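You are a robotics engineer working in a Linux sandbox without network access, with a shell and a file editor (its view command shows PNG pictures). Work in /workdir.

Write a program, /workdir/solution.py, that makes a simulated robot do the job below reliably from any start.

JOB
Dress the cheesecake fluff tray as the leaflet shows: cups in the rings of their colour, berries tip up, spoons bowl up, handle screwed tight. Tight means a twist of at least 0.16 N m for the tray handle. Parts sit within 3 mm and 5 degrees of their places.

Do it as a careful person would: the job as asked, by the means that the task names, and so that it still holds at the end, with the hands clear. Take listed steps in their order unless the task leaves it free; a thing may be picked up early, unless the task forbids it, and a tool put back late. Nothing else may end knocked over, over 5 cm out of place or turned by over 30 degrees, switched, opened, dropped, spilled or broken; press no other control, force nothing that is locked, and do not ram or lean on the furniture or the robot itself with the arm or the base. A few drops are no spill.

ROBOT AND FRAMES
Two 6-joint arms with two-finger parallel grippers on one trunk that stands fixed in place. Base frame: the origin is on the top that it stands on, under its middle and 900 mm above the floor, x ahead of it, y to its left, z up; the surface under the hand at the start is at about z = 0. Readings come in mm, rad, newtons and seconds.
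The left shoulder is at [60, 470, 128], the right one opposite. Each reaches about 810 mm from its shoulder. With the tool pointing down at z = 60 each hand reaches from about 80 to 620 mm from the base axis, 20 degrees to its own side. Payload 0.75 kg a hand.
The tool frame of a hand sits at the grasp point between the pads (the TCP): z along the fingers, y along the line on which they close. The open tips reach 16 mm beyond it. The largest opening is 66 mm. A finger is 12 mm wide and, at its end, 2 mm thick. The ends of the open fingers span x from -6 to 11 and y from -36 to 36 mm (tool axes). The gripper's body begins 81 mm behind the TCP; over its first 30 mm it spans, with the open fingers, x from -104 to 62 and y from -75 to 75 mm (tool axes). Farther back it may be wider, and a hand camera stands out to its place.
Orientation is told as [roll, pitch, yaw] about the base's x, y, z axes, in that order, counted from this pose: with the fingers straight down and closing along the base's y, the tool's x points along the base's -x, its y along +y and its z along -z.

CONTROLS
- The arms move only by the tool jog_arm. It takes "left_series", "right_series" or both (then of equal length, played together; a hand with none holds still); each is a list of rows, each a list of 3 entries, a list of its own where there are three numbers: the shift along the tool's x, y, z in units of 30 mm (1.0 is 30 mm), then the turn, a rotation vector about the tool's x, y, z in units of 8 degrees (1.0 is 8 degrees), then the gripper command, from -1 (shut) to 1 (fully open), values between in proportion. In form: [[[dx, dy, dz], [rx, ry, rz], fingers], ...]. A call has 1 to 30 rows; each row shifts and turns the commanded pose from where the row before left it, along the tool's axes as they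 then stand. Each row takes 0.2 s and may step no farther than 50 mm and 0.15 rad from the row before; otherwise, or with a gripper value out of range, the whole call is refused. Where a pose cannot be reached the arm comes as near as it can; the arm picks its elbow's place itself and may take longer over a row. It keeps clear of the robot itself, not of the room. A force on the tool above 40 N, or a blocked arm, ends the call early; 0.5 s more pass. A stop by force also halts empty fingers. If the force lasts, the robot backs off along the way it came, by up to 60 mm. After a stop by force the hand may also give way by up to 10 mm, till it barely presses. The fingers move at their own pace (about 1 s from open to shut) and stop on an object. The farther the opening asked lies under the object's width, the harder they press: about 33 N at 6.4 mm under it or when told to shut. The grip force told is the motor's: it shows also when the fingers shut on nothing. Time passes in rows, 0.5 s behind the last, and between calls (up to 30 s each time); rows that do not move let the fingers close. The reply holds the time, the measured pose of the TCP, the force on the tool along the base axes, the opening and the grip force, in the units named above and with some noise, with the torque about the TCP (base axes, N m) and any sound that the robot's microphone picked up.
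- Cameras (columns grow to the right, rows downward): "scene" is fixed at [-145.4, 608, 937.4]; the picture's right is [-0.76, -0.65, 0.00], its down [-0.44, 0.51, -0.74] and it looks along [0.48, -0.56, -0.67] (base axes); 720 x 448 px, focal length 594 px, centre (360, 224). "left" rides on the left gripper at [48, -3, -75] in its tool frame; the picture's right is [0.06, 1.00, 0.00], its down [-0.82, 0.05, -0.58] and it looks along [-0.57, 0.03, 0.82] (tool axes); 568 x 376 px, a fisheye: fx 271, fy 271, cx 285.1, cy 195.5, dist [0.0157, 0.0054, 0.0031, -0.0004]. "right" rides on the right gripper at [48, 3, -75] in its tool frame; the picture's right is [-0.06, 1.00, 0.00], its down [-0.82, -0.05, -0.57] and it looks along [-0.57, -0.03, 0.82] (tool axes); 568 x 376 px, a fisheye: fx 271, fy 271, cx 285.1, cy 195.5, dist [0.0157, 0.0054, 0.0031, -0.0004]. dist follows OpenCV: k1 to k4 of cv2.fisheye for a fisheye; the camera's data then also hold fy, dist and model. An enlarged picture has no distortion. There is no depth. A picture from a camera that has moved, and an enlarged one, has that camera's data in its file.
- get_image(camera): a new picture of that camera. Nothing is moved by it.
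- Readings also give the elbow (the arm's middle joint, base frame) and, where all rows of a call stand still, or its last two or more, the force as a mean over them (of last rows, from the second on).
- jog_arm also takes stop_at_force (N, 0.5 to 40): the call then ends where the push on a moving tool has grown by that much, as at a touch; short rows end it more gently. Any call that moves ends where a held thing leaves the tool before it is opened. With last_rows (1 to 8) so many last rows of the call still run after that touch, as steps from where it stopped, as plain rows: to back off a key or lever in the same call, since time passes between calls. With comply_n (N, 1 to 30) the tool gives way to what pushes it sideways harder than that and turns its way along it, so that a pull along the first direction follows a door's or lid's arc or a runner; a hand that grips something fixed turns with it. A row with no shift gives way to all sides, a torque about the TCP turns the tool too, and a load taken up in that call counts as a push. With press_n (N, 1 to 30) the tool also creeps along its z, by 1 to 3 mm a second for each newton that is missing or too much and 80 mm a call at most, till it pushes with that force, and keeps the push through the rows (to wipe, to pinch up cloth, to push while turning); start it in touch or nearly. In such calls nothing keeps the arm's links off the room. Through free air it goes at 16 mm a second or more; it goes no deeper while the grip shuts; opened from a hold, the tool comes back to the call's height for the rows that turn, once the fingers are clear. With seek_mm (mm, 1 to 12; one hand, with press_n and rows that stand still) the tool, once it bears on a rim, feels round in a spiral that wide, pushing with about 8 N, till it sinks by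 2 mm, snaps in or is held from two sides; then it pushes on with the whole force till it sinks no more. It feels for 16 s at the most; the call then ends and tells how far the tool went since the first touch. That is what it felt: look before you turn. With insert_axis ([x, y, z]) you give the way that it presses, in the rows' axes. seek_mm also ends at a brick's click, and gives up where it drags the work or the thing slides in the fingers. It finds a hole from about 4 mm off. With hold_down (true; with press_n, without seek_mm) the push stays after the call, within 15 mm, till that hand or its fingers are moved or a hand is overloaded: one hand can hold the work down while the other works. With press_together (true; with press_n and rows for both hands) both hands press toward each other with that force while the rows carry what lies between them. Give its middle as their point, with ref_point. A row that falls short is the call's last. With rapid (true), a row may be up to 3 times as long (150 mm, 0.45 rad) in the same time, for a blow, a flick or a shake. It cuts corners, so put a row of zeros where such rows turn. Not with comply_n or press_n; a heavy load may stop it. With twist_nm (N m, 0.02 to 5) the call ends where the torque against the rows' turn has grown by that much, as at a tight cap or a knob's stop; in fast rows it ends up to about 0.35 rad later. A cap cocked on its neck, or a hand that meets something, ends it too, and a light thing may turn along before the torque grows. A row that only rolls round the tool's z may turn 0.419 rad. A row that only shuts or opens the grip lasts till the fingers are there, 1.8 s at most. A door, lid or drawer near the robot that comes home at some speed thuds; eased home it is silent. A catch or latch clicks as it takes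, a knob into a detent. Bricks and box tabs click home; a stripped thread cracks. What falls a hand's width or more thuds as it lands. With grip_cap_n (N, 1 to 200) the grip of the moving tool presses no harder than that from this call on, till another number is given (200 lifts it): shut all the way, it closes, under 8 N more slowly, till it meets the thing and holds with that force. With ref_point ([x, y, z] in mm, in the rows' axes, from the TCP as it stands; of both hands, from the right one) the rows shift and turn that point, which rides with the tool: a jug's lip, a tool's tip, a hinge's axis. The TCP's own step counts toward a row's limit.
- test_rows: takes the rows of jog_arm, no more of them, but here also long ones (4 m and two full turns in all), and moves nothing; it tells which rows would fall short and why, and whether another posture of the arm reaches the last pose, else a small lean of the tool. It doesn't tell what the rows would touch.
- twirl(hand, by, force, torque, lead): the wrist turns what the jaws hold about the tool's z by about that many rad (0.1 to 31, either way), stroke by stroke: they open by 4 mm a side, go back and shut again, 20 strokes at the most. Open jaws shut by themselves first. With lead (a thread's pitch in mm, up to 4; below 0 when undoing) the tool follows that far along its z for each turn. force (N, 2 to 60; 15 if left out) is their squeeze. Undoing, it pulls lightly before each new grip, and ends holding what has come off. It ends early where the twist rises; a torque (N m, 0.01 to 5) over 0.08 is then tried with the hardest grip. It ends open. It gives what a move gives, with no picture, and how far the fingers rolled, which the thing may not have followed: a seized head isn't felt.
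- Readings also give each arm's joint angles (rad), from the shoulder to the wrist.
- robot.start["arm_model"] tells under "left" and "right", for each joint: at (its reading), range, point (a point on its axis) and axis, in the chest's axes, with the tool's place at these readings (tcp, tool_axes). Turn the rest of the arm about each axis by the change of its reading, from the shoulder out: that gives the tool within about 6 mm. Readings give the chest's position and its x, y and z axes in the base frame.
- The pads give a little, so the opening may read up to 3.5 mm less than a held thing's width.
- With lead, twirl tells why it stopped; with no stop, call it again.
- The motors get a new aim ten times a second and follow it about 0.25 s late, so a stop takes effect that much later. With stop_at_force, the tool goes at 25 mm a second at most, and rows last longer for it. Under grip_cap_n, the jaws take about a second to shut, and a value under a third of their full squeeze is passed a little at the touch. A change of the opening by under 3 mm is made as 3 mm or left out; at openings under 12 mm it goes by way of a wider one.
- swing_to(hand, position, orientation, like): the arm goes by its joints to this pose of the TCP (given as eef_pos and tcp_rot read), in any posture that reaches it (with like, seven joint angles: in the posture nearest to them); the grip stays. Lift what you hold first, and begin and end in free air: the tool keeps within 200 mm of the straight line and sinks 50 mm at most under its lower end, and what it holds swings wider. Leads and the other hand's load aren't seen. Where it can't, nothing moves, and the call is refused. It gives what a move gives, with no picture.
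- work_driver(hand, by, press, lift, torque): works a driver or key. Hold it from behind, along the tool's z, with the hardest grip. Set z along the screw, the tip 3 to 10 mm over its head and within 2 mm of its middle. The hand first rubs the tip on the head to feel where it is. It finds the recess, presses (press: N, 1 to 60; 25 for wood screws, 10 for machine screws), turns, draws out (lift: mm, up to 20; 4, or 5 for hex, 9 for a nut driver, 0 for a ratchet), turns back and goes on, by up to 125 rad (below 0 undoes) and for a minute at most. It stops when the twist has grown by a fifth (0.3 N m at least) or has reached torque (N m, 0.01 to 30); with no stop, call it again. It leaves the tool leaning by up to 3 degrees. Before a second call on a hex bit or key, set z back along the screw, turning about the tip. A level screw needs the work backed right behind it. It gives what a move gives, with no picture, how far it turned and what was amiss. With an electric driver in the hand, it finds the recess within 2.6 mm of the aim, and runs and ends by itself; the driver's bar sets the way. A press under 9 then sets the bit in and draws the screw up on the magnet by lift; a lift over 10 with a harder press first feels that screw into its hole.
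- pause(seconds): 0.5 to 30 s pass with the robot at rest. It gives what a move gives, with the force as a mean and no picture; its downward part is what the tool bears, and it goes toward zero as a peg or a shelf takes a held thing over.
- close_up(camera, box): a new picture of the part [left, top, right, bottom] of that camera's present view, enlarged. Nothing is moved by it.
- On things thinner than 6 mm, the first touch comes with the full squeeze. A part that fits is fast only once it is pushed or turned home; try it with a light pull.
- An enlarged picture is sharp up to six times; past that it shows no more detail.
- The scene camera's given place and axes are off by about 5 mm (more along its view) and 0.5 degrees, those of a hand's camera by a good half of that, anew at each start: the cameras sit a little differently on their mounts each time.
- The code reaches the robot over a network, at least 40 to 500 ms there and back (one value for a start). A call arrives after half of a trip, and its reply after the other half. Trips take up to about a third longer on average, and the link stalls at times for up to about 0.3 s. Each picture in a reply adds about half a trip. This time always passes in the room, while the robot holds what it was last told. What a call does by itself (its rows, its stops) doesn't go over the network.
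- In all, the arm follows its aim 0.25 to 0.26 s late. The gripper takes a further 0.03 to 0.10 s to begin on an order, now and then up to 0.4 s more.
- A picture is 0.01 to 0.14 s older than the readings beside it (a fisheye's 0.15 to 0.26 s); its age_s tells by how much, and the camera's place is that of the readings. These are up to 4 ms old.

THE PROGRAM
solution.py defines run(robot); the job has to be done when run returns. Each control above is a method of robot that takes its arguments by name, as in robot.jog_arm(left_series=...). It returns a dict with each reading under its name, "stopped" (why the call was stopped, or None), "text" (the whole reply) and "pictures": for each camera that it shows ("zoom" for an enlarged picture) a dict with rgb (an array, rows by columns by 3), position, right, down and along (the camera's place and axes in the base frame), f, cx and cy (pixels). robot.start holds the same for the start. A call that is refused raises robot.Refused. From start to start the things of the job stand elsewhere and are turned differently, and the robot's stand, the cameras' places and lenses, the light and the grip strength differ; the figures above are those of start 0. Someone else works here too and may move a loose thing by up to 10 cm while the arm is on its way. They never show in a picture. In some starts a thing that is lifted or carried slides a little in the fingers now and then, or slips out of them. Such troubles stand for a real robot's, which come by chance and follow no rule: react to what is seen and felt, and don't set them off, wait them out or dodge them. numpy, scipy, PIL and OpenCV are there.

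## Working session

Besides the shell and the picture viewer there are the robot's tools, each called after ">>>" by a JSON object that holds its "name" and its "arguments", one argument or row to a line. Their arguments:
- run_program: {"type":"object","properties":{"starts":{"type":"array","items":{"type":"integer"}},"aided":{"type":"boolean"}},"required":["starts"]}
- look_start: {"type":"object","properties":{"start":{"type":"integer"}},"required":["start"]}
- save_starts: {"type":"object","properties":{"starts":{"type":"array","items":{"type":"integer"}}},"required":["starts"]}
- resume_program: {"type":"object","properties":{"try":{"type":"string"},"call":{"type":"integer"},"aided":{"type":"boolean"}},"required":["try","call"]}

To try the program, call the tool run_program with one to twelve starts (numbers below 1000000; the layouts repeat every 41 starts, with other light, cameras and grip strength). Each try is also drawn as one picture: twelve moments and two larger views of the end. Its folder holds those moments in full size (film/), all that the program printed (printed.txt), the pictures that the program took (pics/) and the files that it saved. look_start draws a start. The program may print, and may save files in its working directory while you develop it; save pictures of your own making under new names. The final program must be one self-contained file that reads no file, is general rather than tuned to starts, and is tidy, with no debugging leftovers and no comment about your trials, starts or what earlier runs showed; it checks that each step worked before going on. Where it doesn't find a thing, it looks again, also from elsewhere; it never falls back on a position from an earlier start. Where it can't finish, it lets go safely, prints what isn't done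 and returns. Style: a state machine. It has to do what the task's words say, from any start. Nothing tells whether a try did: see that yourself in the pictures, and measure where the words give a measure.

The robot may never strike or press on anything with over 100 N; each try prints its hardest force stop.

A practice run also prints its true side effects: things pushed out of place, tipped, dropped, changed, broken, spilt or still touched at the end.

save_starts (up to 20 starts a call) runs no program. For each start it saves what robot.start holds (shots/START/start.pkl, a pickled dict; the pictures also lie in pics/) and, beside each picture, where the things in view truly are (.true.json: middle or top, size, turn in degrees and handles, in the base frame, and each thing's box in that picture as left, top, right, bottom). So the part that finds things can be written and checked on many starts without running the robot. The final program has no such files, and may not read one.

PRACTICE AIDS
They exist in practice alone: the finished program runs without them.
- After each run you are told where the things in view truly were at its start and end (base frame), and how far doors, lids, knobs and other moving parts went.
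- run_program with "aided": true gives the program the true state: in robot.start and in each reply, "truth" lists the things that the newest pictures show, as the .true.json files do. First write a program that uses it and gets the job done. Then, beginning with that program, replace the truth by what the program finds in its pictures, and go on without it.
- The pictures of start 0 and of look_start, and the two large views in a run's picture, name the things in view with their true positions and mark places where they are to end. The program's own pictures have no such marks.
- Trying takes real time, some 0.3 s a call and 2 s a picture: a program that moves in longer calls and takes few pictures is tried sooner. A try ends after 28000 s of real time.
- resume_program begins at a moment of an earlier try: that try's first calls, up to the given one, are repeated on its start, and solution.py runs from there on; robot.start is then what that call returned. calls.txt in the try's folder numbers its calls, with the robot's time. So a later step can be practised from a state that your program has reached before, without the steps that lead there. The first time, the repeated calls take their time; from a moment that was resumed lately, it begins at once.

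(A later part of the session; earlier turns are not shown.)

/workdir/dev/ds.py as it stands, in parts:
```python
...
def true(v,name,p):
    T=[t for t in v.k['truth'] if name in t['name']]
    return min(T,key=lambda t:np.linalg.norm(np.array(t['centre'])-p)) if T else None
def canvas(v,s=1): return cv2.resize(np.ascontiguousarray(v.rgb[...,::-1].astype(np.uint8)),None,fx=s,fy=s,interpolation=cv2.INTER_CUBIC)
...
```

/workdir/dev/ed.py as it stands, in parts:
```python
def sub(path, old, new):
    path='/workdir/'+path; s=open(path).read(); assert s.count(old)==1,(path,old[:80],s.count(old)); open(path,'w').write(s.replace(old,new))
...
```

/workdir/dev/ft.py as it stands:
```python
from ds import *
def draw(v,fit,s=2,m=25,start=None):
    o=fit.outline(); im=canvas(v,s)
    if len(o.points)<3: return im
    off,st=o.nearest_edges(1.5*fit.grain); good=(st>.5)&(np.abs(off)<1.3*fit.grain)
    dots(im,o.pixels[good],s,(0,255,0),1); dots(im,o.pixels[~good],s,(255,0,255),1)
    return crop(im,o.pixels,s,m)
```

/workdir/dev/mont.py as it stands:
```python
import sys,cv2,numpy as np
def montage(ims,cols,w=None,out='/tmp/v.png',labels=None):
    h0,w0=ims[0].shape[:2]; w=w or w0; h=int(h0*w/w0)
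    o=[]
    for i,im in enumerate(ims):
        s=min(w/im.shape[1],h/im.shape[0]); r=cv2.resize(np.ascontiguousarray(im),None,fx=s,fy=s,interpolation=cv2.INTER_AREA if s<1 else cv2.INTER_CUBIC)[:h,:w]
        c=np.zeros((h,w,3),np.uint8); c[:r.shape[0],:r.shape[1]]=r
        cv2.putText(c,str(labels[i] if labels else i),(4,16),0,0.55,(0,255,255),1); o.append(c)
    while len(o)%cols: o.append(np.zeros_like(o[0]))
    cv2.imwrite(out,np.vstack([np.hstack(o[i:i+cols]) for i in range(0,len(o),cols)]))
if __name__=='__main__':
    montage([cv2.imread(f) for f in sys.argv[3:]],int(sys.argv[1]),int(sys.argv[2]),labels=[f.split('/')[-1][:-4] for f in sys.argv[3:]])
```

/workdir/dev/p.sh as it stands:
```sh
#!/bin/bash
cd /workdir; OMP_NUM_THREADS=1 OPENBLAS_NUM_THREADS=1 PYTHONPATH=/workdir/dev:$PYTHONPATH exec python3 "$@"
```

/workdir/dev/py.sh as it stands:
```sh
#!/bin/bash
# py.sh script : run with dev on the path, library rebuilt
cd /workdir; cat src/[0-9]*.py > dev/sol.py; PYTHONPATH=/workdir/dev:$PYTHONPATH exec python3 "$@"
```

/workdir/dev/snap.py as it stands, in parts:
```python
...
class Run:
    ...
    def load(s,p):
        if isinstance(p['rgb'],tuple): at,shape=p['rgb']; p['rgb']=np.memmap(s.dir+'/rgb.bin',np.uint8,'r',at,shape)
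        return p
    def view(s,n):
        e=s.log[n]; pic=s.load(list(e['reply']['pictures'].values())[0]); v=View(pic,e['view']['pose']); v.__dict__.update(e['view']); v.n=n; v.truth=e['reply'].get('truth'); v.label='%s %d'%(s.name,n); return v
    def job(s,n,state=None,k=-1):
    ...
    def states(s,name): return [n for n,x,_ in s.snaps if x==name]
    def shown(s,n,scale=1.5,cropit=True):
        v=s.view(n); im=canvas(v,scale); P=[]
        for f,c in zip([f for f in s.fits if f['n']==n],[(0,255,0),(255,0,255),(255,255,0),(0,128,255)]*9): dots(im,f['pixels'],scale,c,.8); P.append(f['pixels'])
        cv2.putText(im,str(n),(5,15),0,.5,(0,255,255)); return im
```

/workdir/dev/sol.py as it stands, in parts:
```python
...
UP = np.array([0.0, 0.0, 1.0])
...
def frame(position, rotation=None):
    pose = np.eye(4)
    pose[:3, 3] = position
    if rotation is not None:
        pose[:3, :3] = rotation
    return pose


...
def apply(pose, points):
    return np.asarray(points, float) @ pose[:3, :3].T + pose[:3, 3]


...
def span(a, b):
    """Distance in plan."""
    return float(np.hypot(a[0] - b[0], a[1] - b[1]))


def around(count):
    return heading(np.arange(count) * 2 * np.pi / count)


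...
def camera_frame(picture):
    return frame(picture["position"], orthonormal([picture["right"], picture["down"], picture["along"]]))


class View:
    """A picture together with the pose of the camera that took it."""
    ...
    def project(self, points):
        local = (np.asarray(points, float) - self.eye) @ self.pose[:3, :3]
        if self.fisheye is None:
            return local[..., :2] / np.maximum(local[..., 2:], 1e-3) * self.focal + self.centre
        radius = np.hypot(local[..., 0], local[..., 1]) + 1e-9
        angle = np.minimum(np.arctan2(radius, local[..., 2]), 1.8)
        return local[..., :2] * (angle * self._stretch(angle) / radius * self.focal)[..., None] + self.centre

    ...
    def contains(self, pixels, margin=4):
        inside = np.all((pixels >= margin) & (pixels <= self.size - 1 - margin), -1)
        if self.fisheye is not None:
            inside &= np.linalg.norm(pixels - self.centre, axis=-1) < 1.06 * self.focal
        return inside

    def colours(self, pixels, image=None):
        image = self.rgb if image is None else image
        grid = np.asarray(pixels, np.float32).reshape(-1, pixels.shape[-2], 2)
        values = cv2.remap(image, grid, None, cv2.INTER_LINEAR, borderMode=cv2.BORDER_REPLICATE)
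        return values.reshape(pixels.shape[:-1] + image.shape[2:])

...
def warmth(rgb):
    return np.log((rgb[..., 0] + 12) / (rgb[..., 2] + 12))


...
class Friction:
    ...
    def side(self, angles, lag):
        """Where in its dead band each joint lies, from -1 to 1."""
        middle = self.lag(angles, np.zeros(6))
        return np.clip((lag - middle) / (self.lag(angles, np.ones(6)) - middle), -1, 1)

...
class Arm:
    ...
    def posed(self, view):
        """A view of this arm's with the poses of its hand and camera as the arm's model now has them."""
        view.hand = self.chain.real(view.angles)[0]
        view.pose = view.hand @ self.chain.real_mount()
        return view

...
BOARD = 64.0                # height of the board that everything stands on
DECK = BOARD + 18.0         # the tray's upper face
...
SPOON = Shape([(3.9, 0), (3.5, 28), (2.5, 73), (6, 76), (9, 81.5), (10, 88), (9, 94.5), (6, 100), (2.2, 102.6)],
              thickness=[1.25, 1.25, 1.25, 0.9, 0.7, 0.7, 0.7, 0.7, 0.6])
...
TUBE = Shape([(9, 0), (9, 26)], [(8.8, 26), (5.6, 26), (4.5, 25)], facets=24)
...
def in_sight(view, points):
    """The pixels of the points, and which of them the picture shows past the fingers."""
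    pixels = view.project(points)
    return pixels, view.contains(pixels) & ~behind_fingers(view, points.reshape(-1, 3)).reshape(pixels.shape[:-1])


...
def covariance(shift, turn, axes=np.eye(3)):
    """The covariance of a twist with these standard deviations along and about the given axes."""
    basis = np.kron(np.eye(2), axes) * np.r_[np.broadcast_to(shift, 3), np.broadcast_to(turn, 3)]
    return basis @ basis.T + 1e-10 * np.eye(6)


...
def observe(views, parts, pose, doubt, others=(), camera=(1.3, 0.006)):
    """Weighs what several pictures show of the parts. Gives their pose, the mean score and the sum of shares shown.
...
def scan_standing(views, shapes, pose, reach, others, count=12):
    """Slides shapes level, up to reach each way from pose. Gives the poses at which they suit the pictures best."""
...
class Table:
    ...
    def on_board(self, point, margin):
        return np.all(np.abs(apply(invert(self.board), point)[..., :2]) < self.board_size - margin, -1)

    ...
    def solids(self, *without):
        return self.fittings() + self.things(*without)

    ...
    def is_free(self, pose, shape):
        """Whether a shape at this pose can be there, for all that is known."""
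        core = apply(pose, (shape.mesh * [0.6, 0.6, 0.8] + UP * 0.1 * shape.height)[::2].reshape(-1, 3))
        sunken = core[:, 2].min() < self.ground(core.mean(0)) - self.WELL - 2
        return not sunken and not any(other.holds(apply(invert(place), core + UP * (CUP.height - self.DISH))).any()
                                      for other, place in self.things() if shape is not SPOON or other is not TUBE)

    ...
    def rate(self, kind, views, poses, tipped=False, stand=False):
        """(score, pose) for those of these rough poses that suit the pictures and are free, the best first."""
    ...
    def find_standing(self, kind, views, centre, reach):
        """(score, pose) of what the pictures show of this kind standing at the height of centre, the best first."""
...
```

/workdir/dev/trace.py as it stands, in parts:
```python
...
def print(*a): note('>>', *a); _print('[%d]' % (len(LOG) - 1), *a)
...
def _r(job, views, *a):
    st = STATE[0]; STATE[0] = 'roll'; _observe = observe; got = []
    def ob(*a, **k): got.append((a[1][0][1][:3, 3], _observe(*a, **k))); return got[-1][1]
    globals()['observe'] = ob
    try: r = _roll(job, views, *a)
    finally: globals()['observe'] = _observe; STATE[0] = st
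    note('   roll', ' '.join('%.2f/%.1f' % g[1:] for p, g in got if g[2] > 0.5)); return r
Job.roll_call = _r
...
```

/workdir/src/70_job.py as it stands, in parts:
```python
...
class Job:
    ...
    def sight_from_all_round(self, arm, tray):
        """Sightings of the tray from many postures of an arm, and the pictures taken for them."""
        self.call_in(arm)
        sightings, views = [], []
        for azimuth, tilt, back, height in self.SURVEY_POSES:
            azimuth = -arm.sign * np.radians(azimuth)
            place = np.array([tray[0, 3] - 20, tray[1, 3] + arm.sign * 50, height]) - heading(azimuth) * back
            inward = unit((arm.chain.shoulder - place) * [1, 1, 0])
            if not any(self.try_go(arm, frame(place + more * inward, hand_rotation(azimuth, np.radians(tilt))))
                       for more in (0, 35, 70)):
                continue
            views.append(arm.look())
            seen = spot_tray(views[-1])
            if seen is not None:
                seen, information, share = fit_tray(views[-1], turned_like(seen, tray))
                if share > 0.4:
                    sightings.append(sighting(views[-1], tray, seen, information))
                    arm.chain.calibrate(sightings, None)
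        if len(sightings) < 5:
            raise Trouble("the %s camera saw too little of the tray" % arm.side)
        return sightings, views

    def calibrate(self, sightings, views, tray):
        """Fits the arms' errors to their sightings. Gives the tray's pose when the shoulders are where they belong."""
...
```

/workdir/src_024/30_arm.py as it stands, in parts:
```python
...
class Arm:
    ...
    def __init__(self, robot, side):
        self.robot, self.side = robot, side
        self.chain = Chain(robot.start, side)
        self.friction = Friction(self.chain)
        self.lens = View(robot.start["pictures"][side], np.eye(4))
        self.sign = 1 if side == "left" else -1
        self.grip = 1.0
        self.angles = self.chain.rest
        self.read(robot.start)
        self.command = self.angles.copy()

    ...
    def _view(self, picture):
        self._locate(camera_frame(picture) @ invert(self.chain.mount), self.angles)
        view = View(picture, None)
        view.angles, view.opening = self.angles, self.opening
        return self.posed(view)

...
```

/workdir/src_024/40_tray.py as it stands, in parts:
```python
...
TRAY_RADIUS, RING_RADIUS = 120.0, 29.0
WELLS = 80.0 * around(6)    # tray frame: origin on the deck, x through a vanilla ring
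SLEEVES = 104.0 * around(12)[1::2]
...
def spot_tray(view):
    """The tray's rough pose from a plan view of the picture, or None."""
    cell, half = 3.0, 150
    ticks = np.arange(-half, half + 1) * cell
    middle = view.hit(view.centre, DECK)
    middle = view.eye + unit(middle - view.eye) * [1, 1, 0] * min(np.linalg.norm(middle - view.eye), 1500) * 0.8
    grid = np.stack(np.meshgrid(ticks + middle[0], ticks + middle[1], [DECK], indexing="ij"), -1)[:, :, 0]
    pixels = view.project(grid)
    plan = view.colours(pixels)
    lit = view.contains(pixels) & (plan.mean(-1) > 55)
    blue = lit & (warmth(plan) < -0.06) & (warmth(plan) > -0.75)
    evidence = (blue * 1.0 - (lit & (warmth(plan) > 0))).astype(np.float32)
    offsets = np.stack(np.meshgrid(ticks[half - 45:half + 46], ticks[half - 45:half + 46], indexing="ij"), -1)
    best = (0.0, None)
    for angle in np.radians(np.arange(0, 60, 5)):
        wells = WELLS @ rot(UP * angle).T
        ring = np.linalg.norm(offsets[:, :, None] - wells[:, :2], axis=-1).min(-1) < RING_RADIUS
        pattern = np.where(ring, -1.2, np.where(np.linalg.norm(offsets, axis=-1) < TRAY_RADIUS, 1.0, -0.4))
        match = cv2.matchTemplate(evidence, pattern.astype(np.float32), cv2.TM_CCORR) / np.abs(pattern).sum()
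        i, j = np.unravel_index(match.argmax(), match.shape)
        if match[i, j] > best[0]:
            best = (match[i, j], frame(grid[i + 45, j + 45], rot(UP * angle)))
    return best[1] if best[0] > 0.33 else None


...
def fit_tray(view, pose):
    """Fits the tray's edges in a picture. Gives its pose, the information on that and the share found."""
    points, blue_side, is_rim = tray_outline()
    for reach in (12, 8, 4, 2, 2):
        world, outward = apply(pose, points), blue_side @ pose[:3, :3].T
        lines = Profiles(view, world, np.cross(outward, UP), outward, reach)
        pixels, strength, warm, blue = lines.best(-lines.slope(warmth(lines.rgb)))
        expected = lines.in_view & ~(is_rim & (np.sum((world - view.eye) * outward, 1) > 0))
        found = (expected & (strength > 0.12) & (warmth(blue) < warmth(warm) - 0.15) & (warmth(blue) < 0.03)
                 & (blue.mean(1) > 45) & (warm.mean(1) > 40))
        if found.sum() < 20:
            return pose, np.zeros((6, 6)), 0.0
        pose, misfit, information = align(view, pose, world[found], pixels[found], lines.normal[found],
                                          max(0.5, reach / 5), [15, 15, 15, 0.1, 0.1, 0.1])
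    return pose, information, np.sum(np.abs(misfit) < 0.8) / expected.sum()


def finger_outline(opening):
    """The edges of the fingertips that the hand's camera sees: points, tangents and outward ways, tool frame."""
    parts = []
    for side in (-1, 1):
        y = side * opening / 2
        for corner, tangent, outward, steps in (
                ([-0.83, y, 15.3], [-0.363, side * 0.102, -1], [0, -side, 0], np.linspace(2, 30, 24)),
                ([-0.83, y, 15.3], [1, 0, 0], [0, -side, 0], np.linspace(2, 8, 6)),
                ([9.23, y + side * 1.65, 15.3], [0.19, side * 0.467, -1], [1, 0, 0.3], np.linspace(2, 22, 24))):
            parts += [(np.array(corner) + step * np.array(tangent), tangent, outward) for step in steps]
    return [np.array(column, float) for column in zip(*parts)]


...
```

```bash
cd /workdir; cat > dev/cast.py <<'EOF'
from snap import *
import glob
# deck / board warmth in survey views of the runs
for name in ['025_start13','025_start16','025_start7','025_start14','025_start15','025_start17','025_start20','025_start21']:
    r=Run(name); out={}
    for n,e in enumerate(r.log[:140]):
        if e['name']=='get_image' and 'view' in e and e['view']['state']=='survey':
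            v=r.view(n); T=[t for t in v.truth or [] if 'tray' in t['name'] and 'handle' not in t['name']]
            if not T: continue
            c=np.r_[T[0]['centre'][:2],DECK]
            def w(P):
                px,sh=in_sight(v,P); rgb=v.colours(px)[sh]
                return (np.median(warmth(rgb)),np.median(rgb.mean(-1))) if sh.sum()>8 else (np.nan,np.nan)
            out.setdefault(e['view']['side'],[]).append((*w(c+32*around(60)),*w(c-UP*18+145*around(60))))
    for s,o in out.items():
        o=np.array(o)[:10]; print(name,s,'deck',np.round(np.nanpercentile(o[:,0],[0,50,100]),2).tolist(),'L',np.round(np.nanmedian(o[:,1])),'board',np.round(np.nanpercentile(o[:,2],[0,50,100]),2).tolist(),'L',np.round(np.nanmedian(o[:,3])))
EOF
bash dev/py.sh dev/cast.py; ls shots/13; python3 -c "
import json;print(json.dumps(json.load(open('/workdir/shots/13/pics/000_scene.true.json')))[:900])"; ls shots/13/pics
```

```text
025_start13 right deck [-0.05, -0.05, -0.04] L 153.0 board [0.2, 0.59, 0.63] L 145.0
025_start16 right deck [-0.1, -0.1, -0.1] L 149.0 board [0.22, 0.58, 0.6] L 135.0
025_start16 left deck [-0.07, -0.06, -0.02] L 156.0 board [0.16, 0.48, 0.63] L 130.0
025_start7 right deck [-0.15, -0.14, -0.14] L 176.0 board [0.13, 0.48, 0.52] L 157.0
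025_start7 left deck [-0.15, -0.13, -0.09] L 181.0 board [0.04, 0.17, 0.55] L 148.0
025_start14 right deck [-0.16, -0.15, -0.15] L 183.0 board [0.08, 0.48, 0.54] L 170.0
025_start14 left deck [-0.13, -0.11, -0.05] L 179.0 board [0.09, 0.29, 0.56] L 148.0
025_start15 right deck [-0.18, -0.17, -0.17] L 160.0 board [0.12, 0.46, 0.5] L 148.0
025_start15 left deck [-0.16, -0.15, -0.13] L 176.0 board [0.0, 0.26, 0.54] L 144.0
025_start17 right deck [-0.22, -0.21, -0.2] L 157.0 board [0.07, 0.37, 0.45] L 144.0
025_start17 left deck [-0.08, -0.07, -0.04] L 160.0 board [0.19, 0.55, 0.62] L 159.0
025_start20 right deck [-0.19, -0.19, -0.18] L 177.0 board [0.02, 0.43, 0.48] L 151.0
025_start20 left deck [-0.18, -0.16, -0.11] L 183.0 board [0.27, 0.48, 0.51] L 157.0
025_start21 right deck [-0.17, -0.17, -0.16] L 176.0 board [0.13, 0.5, 0.53] L 164.0
025_start21 left deck [-0.09, -0.07, -0.05] L 166.0 board [0.22, 0.56, 0.62] L 156.0
pics
start.pkl
{"time_s": 0.0, "things": [{"name": "round serving tray", "centre": [325.0, 40.0, 87.0], "size": [240.0, 240.0, 46.0], "yaw": -90.0, "tilt": 0, "foot_top_z": [64.0, 110.0], "box": [249, 245, 405, 325]}, {"name": "vanilla fluff cup", "centre": [430.0, 360.0, 98.0], "size": [56.0, 56.0, 67.0], "yaw": -90.0, "tilt": 0, "foot_top_z": [64.0, 131.0], "box": [117, 322, 173, 395]}, {"name": "strawberry fluff cup", "centre": [335.0, 255.0, 98.0], "size": [56.0, 56.0, 67.0], "yaw": -90.0, "tilt": 0, "foot_top_z": [64.0, 131.0], "box": [241, 297, 288, 361]}, {"name": "cocoa fluff cup", "centre": [240.0, 360.0, 98.0], "size": [56.0, 56.0, 67.0], "yaw": -90.0, "tilt": 0, "foot_top_z": [64.0, 131.0], "box": [281, 341, 337, 421]}, {"name": "vanilla fluff cup", "centre": [240.0, 255.0, 98.0], "size": [56.0, 56.0, 67.0], "yaw": -90.0, "tilt": 0, "foot_top_z":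 [64.0, 131.0], "box": [315, 304, 363, 371]}, 
000_left.json
000_left.png
000_left.true.json
000_right.json
000_right.png
000_right.true.json
000_scene.json
000_scene.png
000_scene.true.json
```

```bash
cd /workdir; cat > dev/cast2.py <<'EOF'
from snap import *
import glob,json
R=[]
for k in range(31):
    st=pickle.load(open('shots/%d/start.pkl'%k,'rb'))
    T=json.load(open('shots/%d/pics/000_scene.true.json'%k))['things']; c=np.r_[T[0]['centre'][:2],DECK]
    row=[k]
    for cam in ('right','left','scene'):
        p=st['pictures'][cam]; v=View(p,camera_frame(p))
        P=np.vstack([c+r*around(60) for r in (25,32,40)]); px=v.project(P); ok=v.contains(px,12)
        rgb=v.colours(px)[ok]
        if cam!='left' and ok.sum()>20: m=np.median(rgb,0); row+= [round(float(x),2) for x in (warmth(m),np.log(m[1]/np.sqrt(m[0]*m[2])))]+[int(m.mean())]
        elif cam!='left': row+=[np.nan]*3
    R.append(row)
R=np.array(R); np.set_printoptions(precision=2)
print(np.nanpercentile(R[:,1:],[0,10,50,90,100],axis=0)); print(np.isnan(R).sum(0))
EOF
bash dev/py.sh dev/cast2.py
```

```text
[[ -0.39   0.   145.    -0.29  -0.02  63.  ]
 [ -0.24   0.01 150.    -0.19  -0.01  82.  ]
 [ -0.17   0.03 172.5   -0.13   0.02 158.  ]
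 [ -0.11   0.05 200.     0.07   0.04 183.  ]
 [ -0.05   0.06 207.     0.15   0.04 187.  ]]
[0 1 1 1 0 0 0]
```

```bash
cd /workdir; cat > /tmp/e1.py <<'EOF'
from ed import *
sub('src/40_tray.py','''    blue = lit & (warmth(plan) < -0.06) & (warmth(plan) > -0.75)
    evidence = (blue * 1.0 - (lit & (warmth(plan) > 0))).astype(np.float32)
''','''    evidences = [np.float32(lit * np.clip((neutral - warmth(plan)) / 0.04, -1, 1) * (warmth(plan) > -0.75))
                 for neutral in (-0.15, -0.03, 0.08, 0.2)]
''')
sub('src/40_tray.py','''        match = cv2.matchTemplate(evidence, pattern.astype(np.float32), cv2.TM_CCORR) / np.abs(pattern).sum()
''','''        pattern = np.float32(pattern / np.abs(pattern).sum())
        match = np.max([cv2.matchTemplate(evidence, pattern, cv2.TM_CCORR) for evidence in evidences], 0)
''')
sub('src/40_tray.py','(warmth(blue) < 0.03)','(warmth(blue) < 0.12)')
sub('src/40_tray.py','''def finger_outline(''','''def colour_cast(view, tray):
    """How much too strong, as logarithms, a picture's red, green and blue are, going by the bare deck."""
    excess = np.log(np.median(view.colours(view.project(apply(tray, 32 * around(60)))), 0) / DECK_COLOUR + 0.01)
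    return excess - excess.mean()


def finger_outline(''')
sub('src/40_tray.py','''WELLS = 80.0''','''DECK_COLOUR = np.array([156.0, 175.0, 185.0])
WELLS = 80.0''')
sub('src/30_arm.py','''        view = View(picture, None)
''','''        view = View(picture, None)
        view.rgb = view.rgb * np.float32(np.exp(self.cast.max() - self.cast))
''')
sub('src/30_arm.py','''        self.grip = 1.0
''','''        self.grip = 1.0
        self.cast = np.zeros(3)     # the colour cast that is taken out of its camera's pictures
''')
sub('src/70_job.py','''                    arm.chain.calibrate(sightings, None)
''','''                    arm.chain.calibrate(sightings, None)
                    arm.cast = arm.cast + np.clip(colour_cast(views[-1], seen), -0.15, 0.15) / len(sightings)
''')
EOF
bash dev/p.sh /tmp/e1.py
cat > /tmp/t.py <<'EOF'
from snap import *
np.set_printoptions(precision=2)
for name in ['025_start13','025_start16','025_start17','025_start7']:
    r=Run(name); out=[]
    for n,e in enumerate(r.log[:110]):
        if e['name']=='get_image' and 'view' in e and e['view']['state']=='survey':
            v=r.view(n); t=time.time(); p=spot_tray(v); dt=time.time()-t
            if p is None: out.append('-'); continue
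            p,_,sh=fit_tray(v,p); out.append('%.2f(%d,%d|%.2f)'%(sh,*p[:2,3],np.diff(colour_cast(v,p)[[2,0]])[0]))
    print(name,'%.2f'%dt,' '.join(out[:28]))
EOF
bash dev/py.sh /tmp/t.py
```

```text
025_start13 0.10 0.91(323,50|0.12) 0.85(323,51|0.11) 0.84(323,46|0.12) 0.83(323,51|0.11) 0.84(326,50|0.11) 0.86(324,51|0.11) - 0.82(326,50|0.11) 0.84(324,47|0.12) 0.84(323,50|0.12) 0.94(323,50|0.12) 0.90(324,49|0.11) 0.85(324,50|0.11) 0.84(323,50|0.11) 0.83(324,50|0.11) 0.83(327,49|0.11) 0.86(325,50|0.11) - 0.83(327,49|0.12) 0.85(329,49|0.11) 0.84(326,49|0.12) 0.93(324,51|0.11) 0.89(325,49|0.12) 0.84(325,49|0.12) 0.84(324,49|0.12) 0.83(324,50|0.11) 0.84(327,49|0.11) 0.87(325,50|0.11)
025_start16 0.09 0.95(328,29|0.06) 0.86(328,31|0.06) 0.85(329,27|0.06) 0.87(327,28|0.06) 0.86(328,29|0.06) 0.88(328,29|0.06) 0.92(328,29|0.05) 0.82(328,29|0.06) 0.88(328,29|0.06) 0.85(328,28|0.06) 0.95(328,29|0.06) 0.88(328,40|0.10) 0.82(331,39|0.12) 0.88(330,39|0.10) 0.77(327,39|0.15) 0.90(328,39|0.10) - 0.81(328,38|0.13) 0.95(329,39|0.11) 0.90(328,39|0.05) 0.86(328,39|0.06) 0.87(329,37|0.06) 0.85(327,38|0.06) 0.87(329,40|0.06) 0.88(328,39|0.06) - 0.83(329,39|0.06) 0.87(328,39|0.06)
025_start17 0.09 0.97(324,3|-0.06) 0.91(326,1|-0.06) 0.86(317,3|-0.05) 0.87(325,4|-0.06) 0.90(325,4|-0.06) 0.90(325,4|-0.06) - 0.86(324,4|-0.05) 0.87(325,3|-0.05) 0.85(325,3|-0.06) 0.96(324,3|-0.06) 0.85(324,-4|0.08) 0.83(304,6|0.10) 0.85(297,3|0.09) 0.79(298,3|0.11) 0.89(298,4|0.08) 0.90(298,3|0.09) 0.94(298,3|0.09) 0.57(323,-11|0.09) 0.74(323,-12|0.13) - 0.69(325,-11|-0.06) 0.94(326,-10|-0.06) -
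025_start7 0.09 0.97(332,19|0.01) 0.83(333,19|0.01) 0.83(335,17|0.01) 0.85(328,18|0.01) 0.85(330,17|0.01) 0.88(331,17|0.01) - 0.82(331,17|0.01) 0.84(331,17|0.01) 0.84(331,18|0.00) 0.93(330,18|0.00) 0.96(311,40|0.00) 0.84(359,17|0.02) 0.89(366,20|0.01) 0.74(367,20|0.02) 0.90(367,20|0.01) 0.90(367,20|0.01) 0.82(366,20|0.03) 0.97(367,21|0.01) 0.62(331,42|0.02) 0.78(331,42|0.05) - 0.61(331,42|0.01) 0.82(331,43|0.01) -
```

```bash
cd /workdir; grep -n "tray \[" runs/025_start21/notes.txt | cut -c1-600; awk '$1>=370 && $1<=470' runs/025_start21/notes.txt | cut -c1-190 | head -70
```

```text
4:84    tray [323.9  40.6  82. ] ['cocoa', 'vanilla', 'strawberry', 'cocoa', 'vanilla', 'strawberry'] cuC(237,360) cuS(332,361) cuC(429,255) cuS(333,256) cuV(429,361) cuV(238,255) be(282,-283) be(345,-283) be(282,-159) be(344,-158) be(282,-221) be(344,-221) ha(220,-304) sp(436,-176,-5/1.3) sp(434,-211,10/1.5)
7:167    tray [325.3  40.9  82. ] ['cocoa', 'vanilla', 'strawberry', 'cocoa', 'vanilla', 'strawberry'] cuC(237,360) cuS(333,361) cuC(430,255) cuS(333,256) cuV(430,362) cuV(238,255) be(346,-283) be(283,-283) be(283,-159) be(345,-159) be(283,-221) be(345,-221) ha(221,-304) sp(437,-177,-4/2.0) sp(437,-143,-4/1.0) sp(435,-212,-9/1.0)
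10:250    tray [323.7  40.   82. ] ['cocoa', 'vanilla', 'strawberry', 'cocoa', 'vanilla', 'strawberry'] cuC(236,359) cuS(332,360) cuC(429,254) cuS(333,254) cuV(429,360) cuV(237,254) be(345,-284) be(282,-160) be(282,-284) be(344,-159) be(282,-222) be(344,-222) ha(220,-305) sp(435,-211,3/1.4)
371    fit 1 0.67/1.00 [ 1.8  0.1  0.5  0.3 -0.   0. ]
371    roll 
371    believed [335.  254.7  97.4] true ([335.0, 255.0, 98.0], -90.0, 0)
371 grip   
376    width 55.0 25.6 tilt 32.84
376 carry   
378    fit 1 0.62/1.00 [ 0.  -0.2  1.5  0.3 -0.3 -0. ]
378    fit 9 0.62/0.56 [ 0.   0.2 -0.2 -0.2 -0.   0.1]
380    fit 1 0.63/1.00 [ 0.1 -0.1 -0.1  0.1 -0.1  0. ]
380    fit 9 0.64/0.57 [-0.2  0.3 -0.3  0.  -0.   0. ]
380 lower   
381 touch_down   
382    miss [ 0.1 -0.5  0.8  0.3 -0.3  0.2] [-0.4, 0.2, 6.6]
382 release   
384 check   
385    fit 9 0.60/0.66 [-0.6  0.6  0.3  0.1  0.1  0.1]
385    fit 1 0.69/0.90 [ 1.2 -1.3 -0.6 -0.3 -0.7 -0. ]
385    judge cu [254.  80.] 0.69 [ 0.7 -1.  -0.3] 0.8 true (255.0, 80.0, 107.0, 0)
385    believed [254.2  79.7 106.3] true ([255.0, 80.0, 107.0], -100.0, 0)
385 inspect   
387    fit 14 0.69/0.41 [-0.6 -0.1  0.2  0.1  0.  -0. ]
389    fit 14 0.61/0.45 [-0.5 -0.  -0.3  0.2 -0.1 -0.1]
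392    fit 14 0.69/0.37 [-0.   0.1 -0.2 -0.  -0.1  0. ]
394    fit 14 0.62/0.42 [-0.1  0.1 -0.2 -0.1 -0.  -0.1]
394    judge cu [393.  80.] 0.65 [ 0.  -0.8 -0.5] 1.2 true (394.0, 79.0, 107.0, 0)
394    judge cu [323. 120.] 0.50 [ 0.5 -0.7 -0.8] 1.3 true (326.0, 119.0, 107.0, 0)
394    judge cu [254.  80.] 0.65 [-0.8 -0.1 -0.6] 0.9 true (255.0, 80.0, 107.0, 0)
394    judge cu [255.  -0.] 0.62 [-0.8 -0.5 -1.2] 1.4 true (255.0, -1.0, 107.0, 0)
394    judge cu [324. -40.] 0.59 [-0.8  0.3 -0.9] 1.3 true (324.0, -40.0, 107.0, 0)
394    judge cu [393.   0.] 0.63 [-0.6 -0.1 -0. ] 1.2 true (394.0, 0.0, 107.0, 0)
394    cpu 6.42
394 glance   
396    roll 0.96/1.0 0.84/0.5
396 approach spoon [ 435.4 -211.9   64.3] @1172
399    fit 2 0.34/1.00 [-0.1 -0.5  1.8  0.3 -0.3  0. ]
399 >> The spoon is not where it should be.
399    roll 0.96/1.0
399    believed [ 435.4 -210.6  115.6] true ([435.0, -212.0, 116.0], -90.0, 2)
399 search  [ 435.4 -211.9   64.3] 
405    roll 0.95/0.9 0.95/1.0 0.96/2.0 0.98/1.0 0.95/1.7
405    candidates 0.44(589,-311,1|90) 0.43(523,-79,1|90) 0.43(527,-139,0|89) 0.39(538,-186,-1|87)
409    examine [ 570.9 -264.     1.6] 90 -> (False, array([ 567.5, -265.2,    3.4]), 88, 101)
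409    cpu 11.64
409    believed [ 567.5 -265.2    3.4] true None
409 glance   
411    roll 
411 approach spoon [ 577.7 -315.5    1.5] @1223
411    believed [ 567.5 -265.2    3.4] true None
411 make_room   
411    errands []
411 glance   
413    roll 0.99/0.9 0.95/1.0 0.96/1.0 0.95/1.0 0.77/1.0
413 approach berry [ 282.4 -284.3   64. ] @1228
416    fit 1 0.86/1.00 [ 0.2  0.5  0.3 -0.1  0.   0. ]
416    roll 
416    believed [ 282.6 -283.8   80.2] true None
416 grip   
419    width 28.1 5.0 tilt 30.97
419 carry   
421    fit 1 0.94/0.92 [ 0.4 -0.2 -0.5 -0.   0.  -0. ]
422    fit 10 0.43/0.35 [ 0.2 -0.7  1.3 -0.6  0.3  0.3]
424    fit 1 0.95/0.89 [ 0.  -0.   0.1 -0.   0.   0. ]
425    fit 10 0.46/0.40 [-0.  -0.5  0.6 -0.5  0.6  0.2]
425 lower   
427 touch_down   
431    miss [ 0.2 -0.6 -0.7 -0.2  0.6  0.3] [7.0, 16.8, 2.1]
431 release   
433 check   
435    fit 10 0.49/0.28 [ 0.9  0.2  0.4 -0.4  0.8  0.3]
435    fit 1 0.88/0.76 [-2.6 -2.7 -0.2  0.1  0.  -0. ]
```

```bash
cd /workdir; cat > /tmp/t.py <<'EOF'
from snap import *
r=Run('025_start21'); N=[n for n,e in enumerate(r.log[:90]) if e['name']=='close_up']; print(N)
ims=[r.shown(n,1.0) for n in N[:3]+[399]]
r=Run('025_start20'); N=[n for n,e in enumerate(r.log[:90]) if e['name']=='close_up']; print(N)
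n=[x for x in r.states('grip') if r.job(x,'grip').part.name=='spoon'][0]
ims+=[r.shown(n,1.0) for n in N[:3]+[n]]
montage(ims,4,w=440,labels=['']*len(ims))
EOF
bash dev/py.sh /tmp/t.py
```

```text
[54, 56, 68, 70, 82, 84]
[55, 57, 64, 66, 73, 75, 77, 79]
```

View /tmp/v.png

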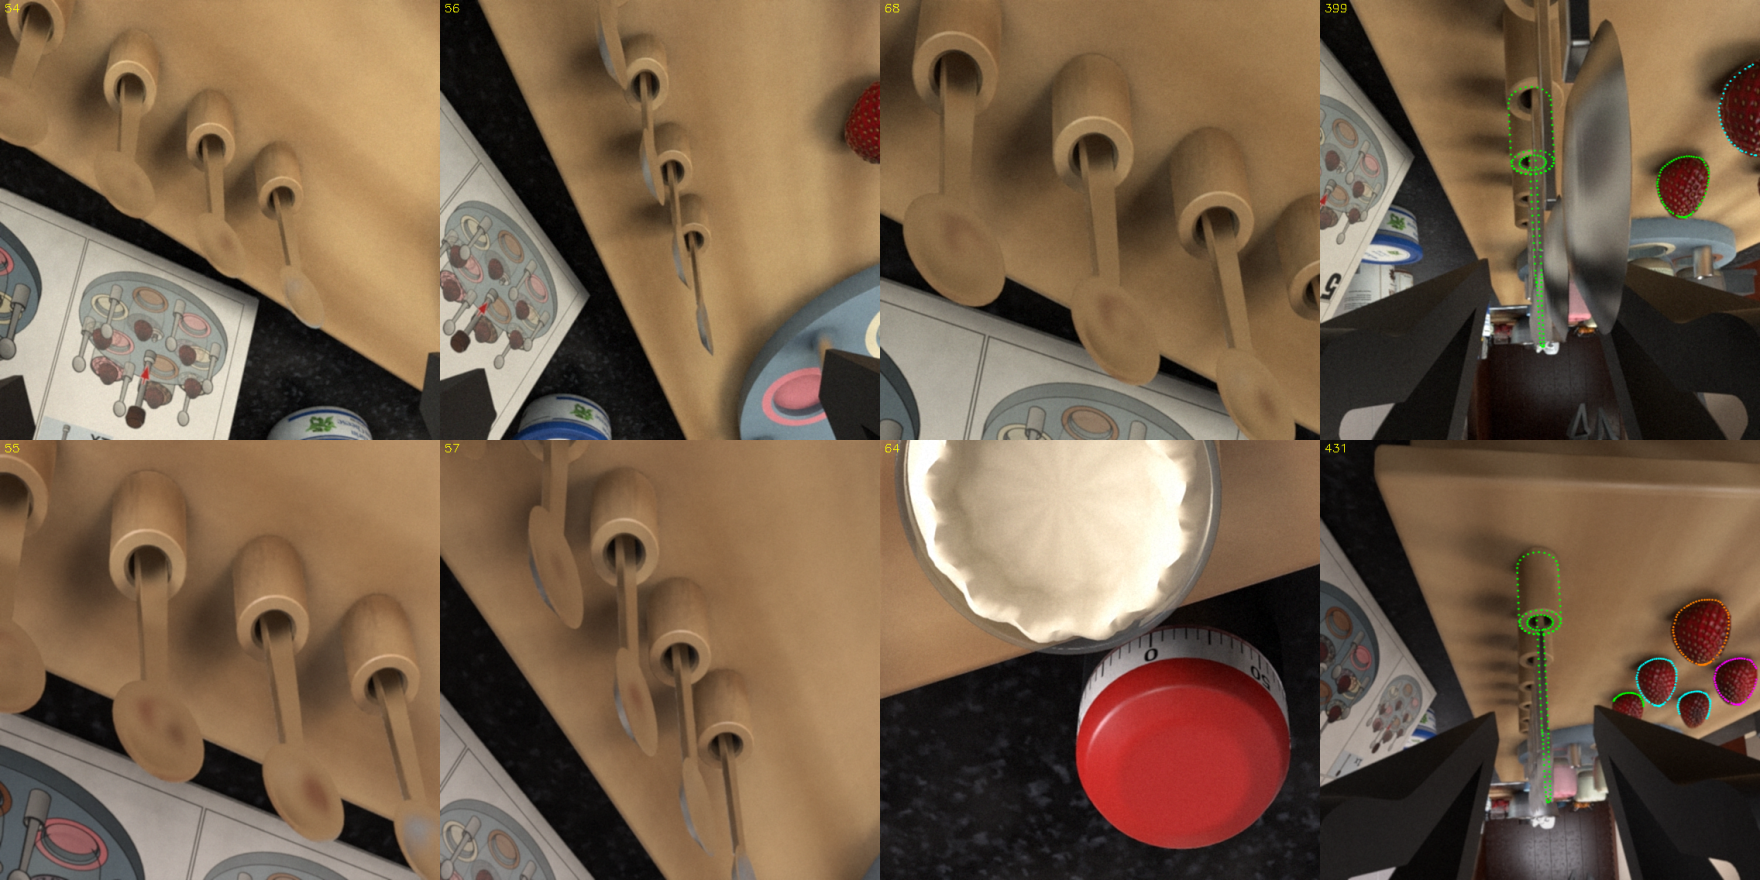

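```bash
cd /workdir; cat > dev/spscan.py <<'EOF'
from snap import *
import json
np.set_printoptions(precision=2)
def setup(name):
    r=Run(name); end=[n for n,x,_ in r.snaps if x not in('survey',)][0]; starts=r.states('survey'); s0=starts[-1]
    job=r.job(end,None,0); t=job.table; t.parts=[p for p in t.parts if not p.stand]; t.stands=[]
    V=[r.view(n) for n,e in enumerate(r.log[:end+1]) if n>s0 and e['name'] in('get_image','close_up') and e['view']['side']=='right']
    wide=[v for v in V if r.log[v.n]['name']=='get_image']; k=[i for i,v in enumerate(wide) if v.hand[2,3]>300 and v.hand[1,3]<t.tray[1,3]-200]
    arm=job.arms[0]; over=[arm.posed(wide[i]) for i in k]; close=[arm.posed(v) for v in V if r.log[v.n]['name']=='close_up']
    st=int(name.split('start')[1])%41
    T=np.array([x['centre'] for x in json.load(open('shots/%d/pics/000_right.true.json'%st))['things']+json.load(open('shots/%d/pics/000_scene.true.json'%st))['things'] if 'spoon' in x['name'] and x['size'][2]>90])
    dy=t.tray[1,3]+10>25; T=np.array([[436,-194-34*i+50*dy] for i in range(6)])
    return r,job,t,over,close,T
if __name__=='__main__':
  for name in sys.argv[1:]:
    r,job,t,over,close,T=setup(name)
    centre=np.array([t.board[0,3],t.tray[1,3]-280,BOARD])
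    f=t.find_standing(Spoon,over[:3],centre,(165,180))
    print(name,len(over),'board',t.board[:2,3].round(),t.board_size.round(),' '.join('%s%.2f'%('*' if cdist([p[:2,3]],T).min()<5 else '',s) for s,p in f[:12]))
    f=t.rate(Spoon,close[:2],[frame([*x,BOARD]) for x in T],stand=True); print('    close',' '.join('%d:%.2f'%(p[1,3],s) for s,p in f))
EOF
bash dev/py.sh dev/spscan.py 025_start21 025_start20 025_start17 025_start15 025_start14 025_start7
```

```text
025_start21 6 board [334.  40.] [390. 155.] 0.32 *0.32 0.15 0.11
    close -178:0.42 -144:0.41 -212:0.40 -246:0.33 -280:0.00 -314:0.00
025_start20 6 board [337. -10.] [390. 155.] 0.36 *0.35 *0.32 *0.30 *0.27 0.06
    close -194:0.00 -228:0.00 -262:0.00 -296:0.00 -330:0.00 -364:0.00
025_start17 3 board [335. -12.] [391. 156.] *0.42 *0.40 *0.37 *0.36 *0.36 *0.35 0.18
    close -298:0.56 -263:0.56 -332:0.53 -229:0.52 -195:0.50 -366:0.48
025_start15 3 board [331.  -9.] [390. 155.] 0.44 *0.43 *0.39 *0.38 0.35 *0.33 0.14
    close -261:0.58 -295:0.56 -363:0.54 -329:0.53 -227:0.50 -192:0.49
025_start14 3 board [337. -11.] [388. 155.] *0.43 *0.39 *0.39 *0.39 *0.38 *0.32 0.32 0.07
    close -262:0.55 -364:0.52 -330:0.51 -296:0.50 -228:0.49 -194:0.44
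025_start7 3 board [343.  41.] [159. 392.] 0.48 0.47 0.47 0.42 0.41 0.40 0.24 0.13
    close -209:0.61 -244:0.60 -277:0.56 -176:0.55 -312:0.54 -141:0.53
```

```bash
cd /workdir; cat > /tmp/t.py <<'EOF'
from spscan import *
ims=[]
for name in '025_start21 025_start20 025_start14 025_start7 024_start10 024_start3'.split():
    r,job,t,over,close,T=setup(name)
    centre=np.array([t.board[0,3],t.tray[1,3]-280,BOARD]); O=t.solids()
    if name in('025_start21','025_start20'): ims+=[canvas(v,1.0) for v in over[:3]]
    for lab,shapes in (('tube',[TUBE]),('both',[SPOON,TUBE])):
        P=scan_standing(over[:3],shapes,frame(centre),(165,180),O,30)
        P=[p for p in P if t.on_board(p[:3,3],16) and span(p[:3,3],t.tray[:3,3])>126 and t.is_free(p,SPOON)]
        out=[]
        for p in P[:10]:
            q,s,sh=observe(over[:3],[(x,p) for x in shapes],p,covariance([3,3,.5],[.005,.005,0]),O)
            out.append('%s%.2f'%('*' if cdist([q[:2,3]],T).min()<7 else '',s))
        print(name,lab,len(P),' '.join(out))
    for lab,shapes in (('tube',[TUBE]),('spoon',[SPOON])):
        print('     close',lab,' '.join('%.2f/%.1f'%observe(close[:2],[(x,frame([*c,BOARD])) for x in shapes],frame([*c,BOARD]),covariance([3,3,.5],[.02,.02,0.1]),O)[1:] for c in T))
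montage(ims,3,w=568,labels=['']*len(ims))
EOF
bash dev/py.sh /tmp/t.py
```

```text
025_start21 tube 9 0.21 *0.41 0.23 *0.31 *0.35 *0.25 0.16 0.00 *0.23
025_start21 both 10 0.15 *0.32 *0.23 *0.25 0.00 0.20 0.16 *0.25 *0.25 0.26
     close tube 0.37/2.0 0.45/2.0 0.46/2.0 0.48/0.8 0.00/0.0 0.00/0.0
     close spoon 0.40/2.0 0.41/2.0 0.46/2.0 0.36/1.4 0.00/0.0 0.00/0.0
025_start20 tube 8 *0.45 *0.32 *0.35 0.13 0.12 *0.31 *0.31 *0.40
025_start20 both 9 *0.35 *0.30 *0.27 *0.32 *0.29 *0.28 0.24 0.19 0.25
     close tube 0.00/0.0 0.00/0.0 0.00/0.0 0.00/0.0 0.00/0.0 0.00/0.0
     close spoon 0.00/0.0 0.00/0.0 0.00/0.0 0.00/0.0 0.00/0.0 0.00/0.0
025_start14 tube 10 *0.47 *0.44 *0.36 *0.34 0.18 0.26 0.04 *0.34 *0.40 0.30
025_start14 both 13 *0.43 *0.38 *0.40 *0.38 *0.32 *0.39 0.09 0.22 0.16 0.05
     close tube 0.45/2.0 0.48/2.0 0.56/2.0 0.53/2.0 0.57/2.0 0.61/1.9
     close spoon 0.42/1.7 0.47/2.0 0.47/2.0 0.49/2.0 0.51/2.0 0.53/2.0
025_start7 tube 10 0.55 0.38 0.43 0.39 0.37 0.14 0.47 0.35 0.21 0.10
025_start7 both 10 0.47 0.48 0.41 0.46 *0.39 0.42 0.12 0.25 0.06 0.00
     close tube 0.50/2.0 0.58/2.0 0.65/2.0 0.63/2.0 0.65/2.0 0.64/1.6
     close spoon 0.51/1.8 0.48/2.0 0.55/2.0 0.57/2.0 0.58/2.0 0.59/1.9
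024_start10 tube 9 *0.50 *0.38 *0.40 0.23 *0.38 *0.42 0.14 *0.43 0.18
024_start10 both 13 *0.41 *0.38 *0.42 *0.40 *0.42 *0.37 0.10 0.27 0.23 0.14
     close tube 0.50/2.0 0.53/2.0 0.62/2.0 0.57/2.0 0.61/2.0 0.60/1.7
     close spoon 0.53/1.7 0.45/2.0 0.54/2.0 0.54/2.0 0.58/2.0 0.59/2.0
024_start3 tube 10 *0.53 *0.43 *0.44 *0.47 0.22 *0.35 *0.40 0.18 0.09 0.27
024_start3 both 13 *0.42 *0.38 *0.43 *0.33 *0.36 0.15 *0.40 0.16 0.24 0.27
     close tube 0.50/2.0 0.54/2.0 0.64/2.0 0.56/2.0 0.63/2.0 0.59/1.9
     close spoon 0.53/1.7 0.46/2.0 0.50/2.0 0.54/2.0 0.57/2.0 0.52/2.0
```

View /tmp/v.png

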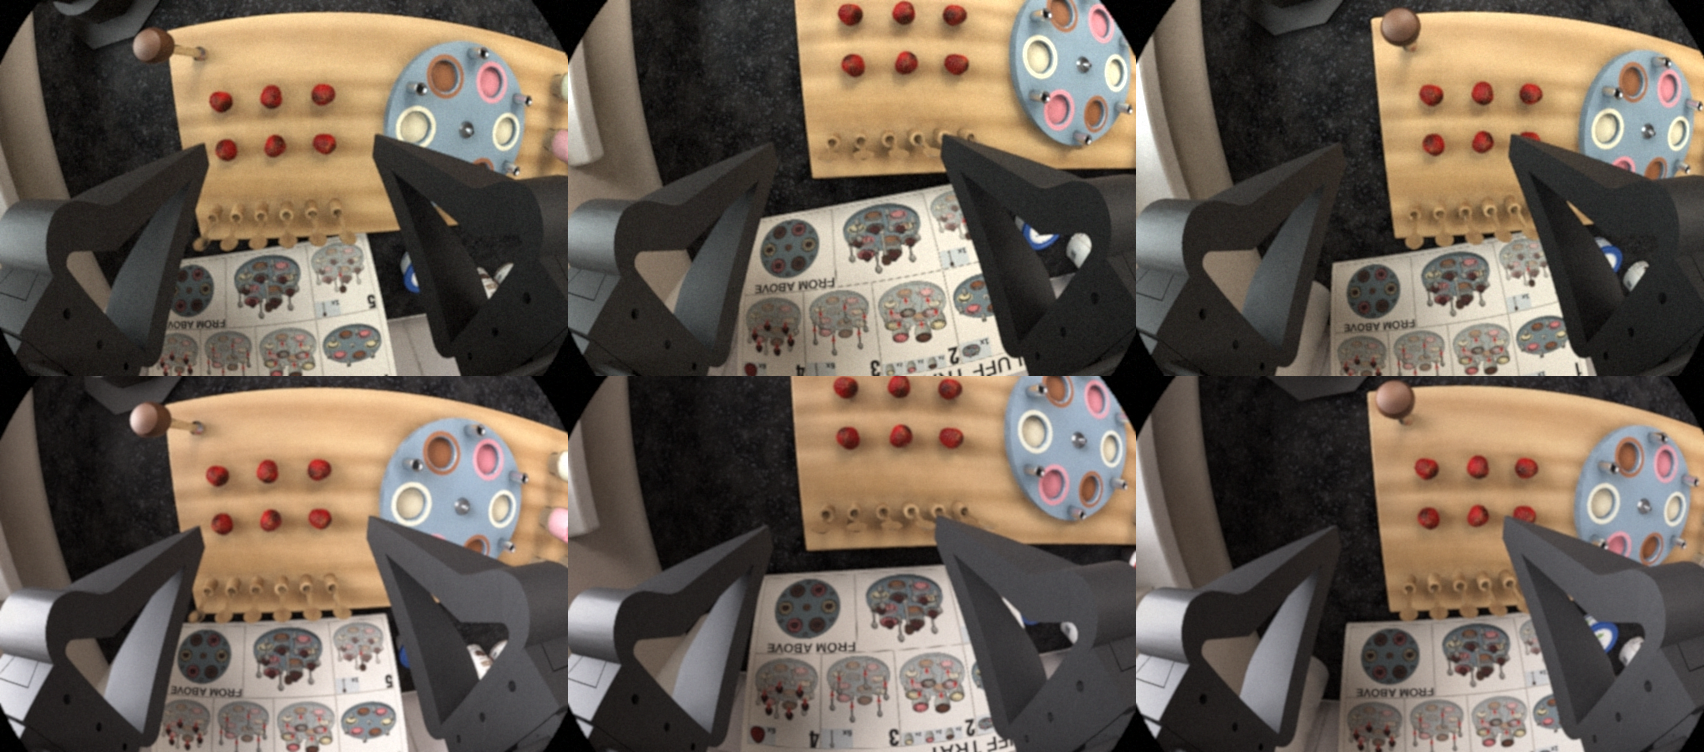

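```bash
cd /workdir; cat > dev/grain.py <<'EOF'
from snap import *
import glob
def grain(rgb):
    g=rgb.mean(-1); h=g-cv2.GaussianBlur(g,(0,0),1.2); m=(cv2.GaussianBlur(g,(0,0),3)>90)&(g<220)
    return 1.48*np.median(np.abs(h[m]))
if __name__=='__main__':
  for d in sorted(glob.glob('runs/02[345]*')):
    if not os.path.exists(d+'/log.pkl'): continue
    r=Run(d[5:]+'' if True else ''); 
    if r.dir.split('/')[-1]!=d[5:]: continue
    out=d[5:]
    for side in('right','left'):
      for nm in('get_image','close_up'):
        N=[n for n,e in enumerate(r.log) if e['name']==nm and 'view' in e and e['view']['side']==side][:12]
        out+=' %s:%.1f'%(side[0]+nm[0],np.median([grain(r.view(n).rgb) for n in N]) if N else 0)
    sp=[];prev=None
    S={n:r.job(n,'grip').part.name for n in r.states('grip')}
    sp=[f['score'] for f in r.fits if f['state']=='approach' and S.get(f['n'])=='spoon']
    cu=[f['score'] for f in r.fits if f['state']=='approach' and S.get(f['n'])=='cup']
    print(out,'spoon approach',np.round(np.percentile(sp,[0,50]),2).tolist() if sp else '', 'cup',np.round(np.percentile(cu,[0,50]),2).tolist() if cu else '', 'L %d'%r.view(N[0] if N else 2).rgb.mean() if N else '')
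    del r
EOF
bash dev/py.sh dev/grain.py
```

```text
023_start10 rg:1.6 rc:1.2 lg:1.5 lc:1.1 spoon approach [0.47, 0.57] cup [0.53, 0.59] L 77
023_start2 rg:1.4 rc:0.9 lg:2.0 lc:1.2 spoon approach  cup [0.49, 0.59] L 111
023_start5 rg:1.5 rc:1.0 lg:1.4 lc:0.9 spoon approach [0.55, 0.6] cup [0.58, 0.65] L 105
023_start6 rg:1.6 rc:1.1 lg:2.7 lc:2.0 spoon approach [0.43, 0.54] cup [0.47, 0.58] L 101
023_start7 rg:1.3 rc:0.8 lg:2.1 lc:1.5 spoon approach [0.51, 0.61] cup [0.54, 0.62] L 90
023_start8 rg:1.9 rc:1.5 lg:1.4 lc:1.0 spoon approach [0.5, 0.56] cup [0.53, 0.64] L 70
024_start10 rg:1.6 rc:1.2 lg:1.5 lc:1.2 spoon approach [0.47, 0.57] cup [0.54, 0.59] L 115
024_start12 rg:1.3 rc:0.9 lg:1.6 lc:1.4 spoon approach [0.48, 0.54] cup [0.47, 0.62] L 88
024_start2 rg:1.4 rc:0.9 lg:2.1 lc:1.5 spoon approach [0.44, 0.55] cup [0.54, 0.59] L 108
024_start3 rg:1.2 rc:0.7 lg:1.1 lc:0.8 spoon approach [0.4, 0.54] cup [0.55, 0.6] L 91
024_start4 rg:1.9 rc:1.4 lg:1.3 lc:1.0 spoon approach [0.48, 0.59] cup [0.53, 0.59] L 100
024_start5 rg:1.5 rc:1.0 lg:1.4 lc:0.9 spoon approach [0.52, 0.56] cup [0.56, 0.64] L 102
024_start6 rg:1.6 rc:1.1 lg:2.7 lc:2.1 spoon approach [0.44, 0.52] cup [0.47, 0.58] L 119
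024_start7 rg:1.3 rc:0.8 lg:2.1 lc:1.6 spoon approach [0.55, 0.56] cup [0.54, 0.62] L 114
025_start13 rg:1.1 rc:0.0 lg:0.0 lc:0.0 spoon approach  cup  
025_start14 rg:1.4 rc:0.9 lg:1.5 lc:0.9 spoon approach [0.46, 0.56] cup [0.55, 0.63] L 133
025_start15 rg:1.8 rc:1.2 lg:2.8 lc:2.0 spoon approach [0.48, 0.55] cup [0.46, 0.55] L 100
025_start16 rg:1.7 rc:0.0 lg:1.3 lc:0.0 spoon approach  cup  
025_start17 rg:1.5 rc:1.0 lg:2.2 lc:1.5 spoon approach [0.36, 0.52] cup [0.46, 0.58] L 111
025_start20 rg:2.0 rc:1.4 lg:2.7 lc:2.0 spoon approach [0.39, 0.63] cup [0.48, 0.56] L 95
025_start21 rg:2.7 rc:2.1 lg:1.7 lc:1.2 spoon approach  cup [0.55, 0.64] L 82
025_start7 rg:1.3 rc:0.8 lg:2.1 lc:1.5 spoon approach [0.55, 0.58] cup [0.53, 0.62] L 101
```

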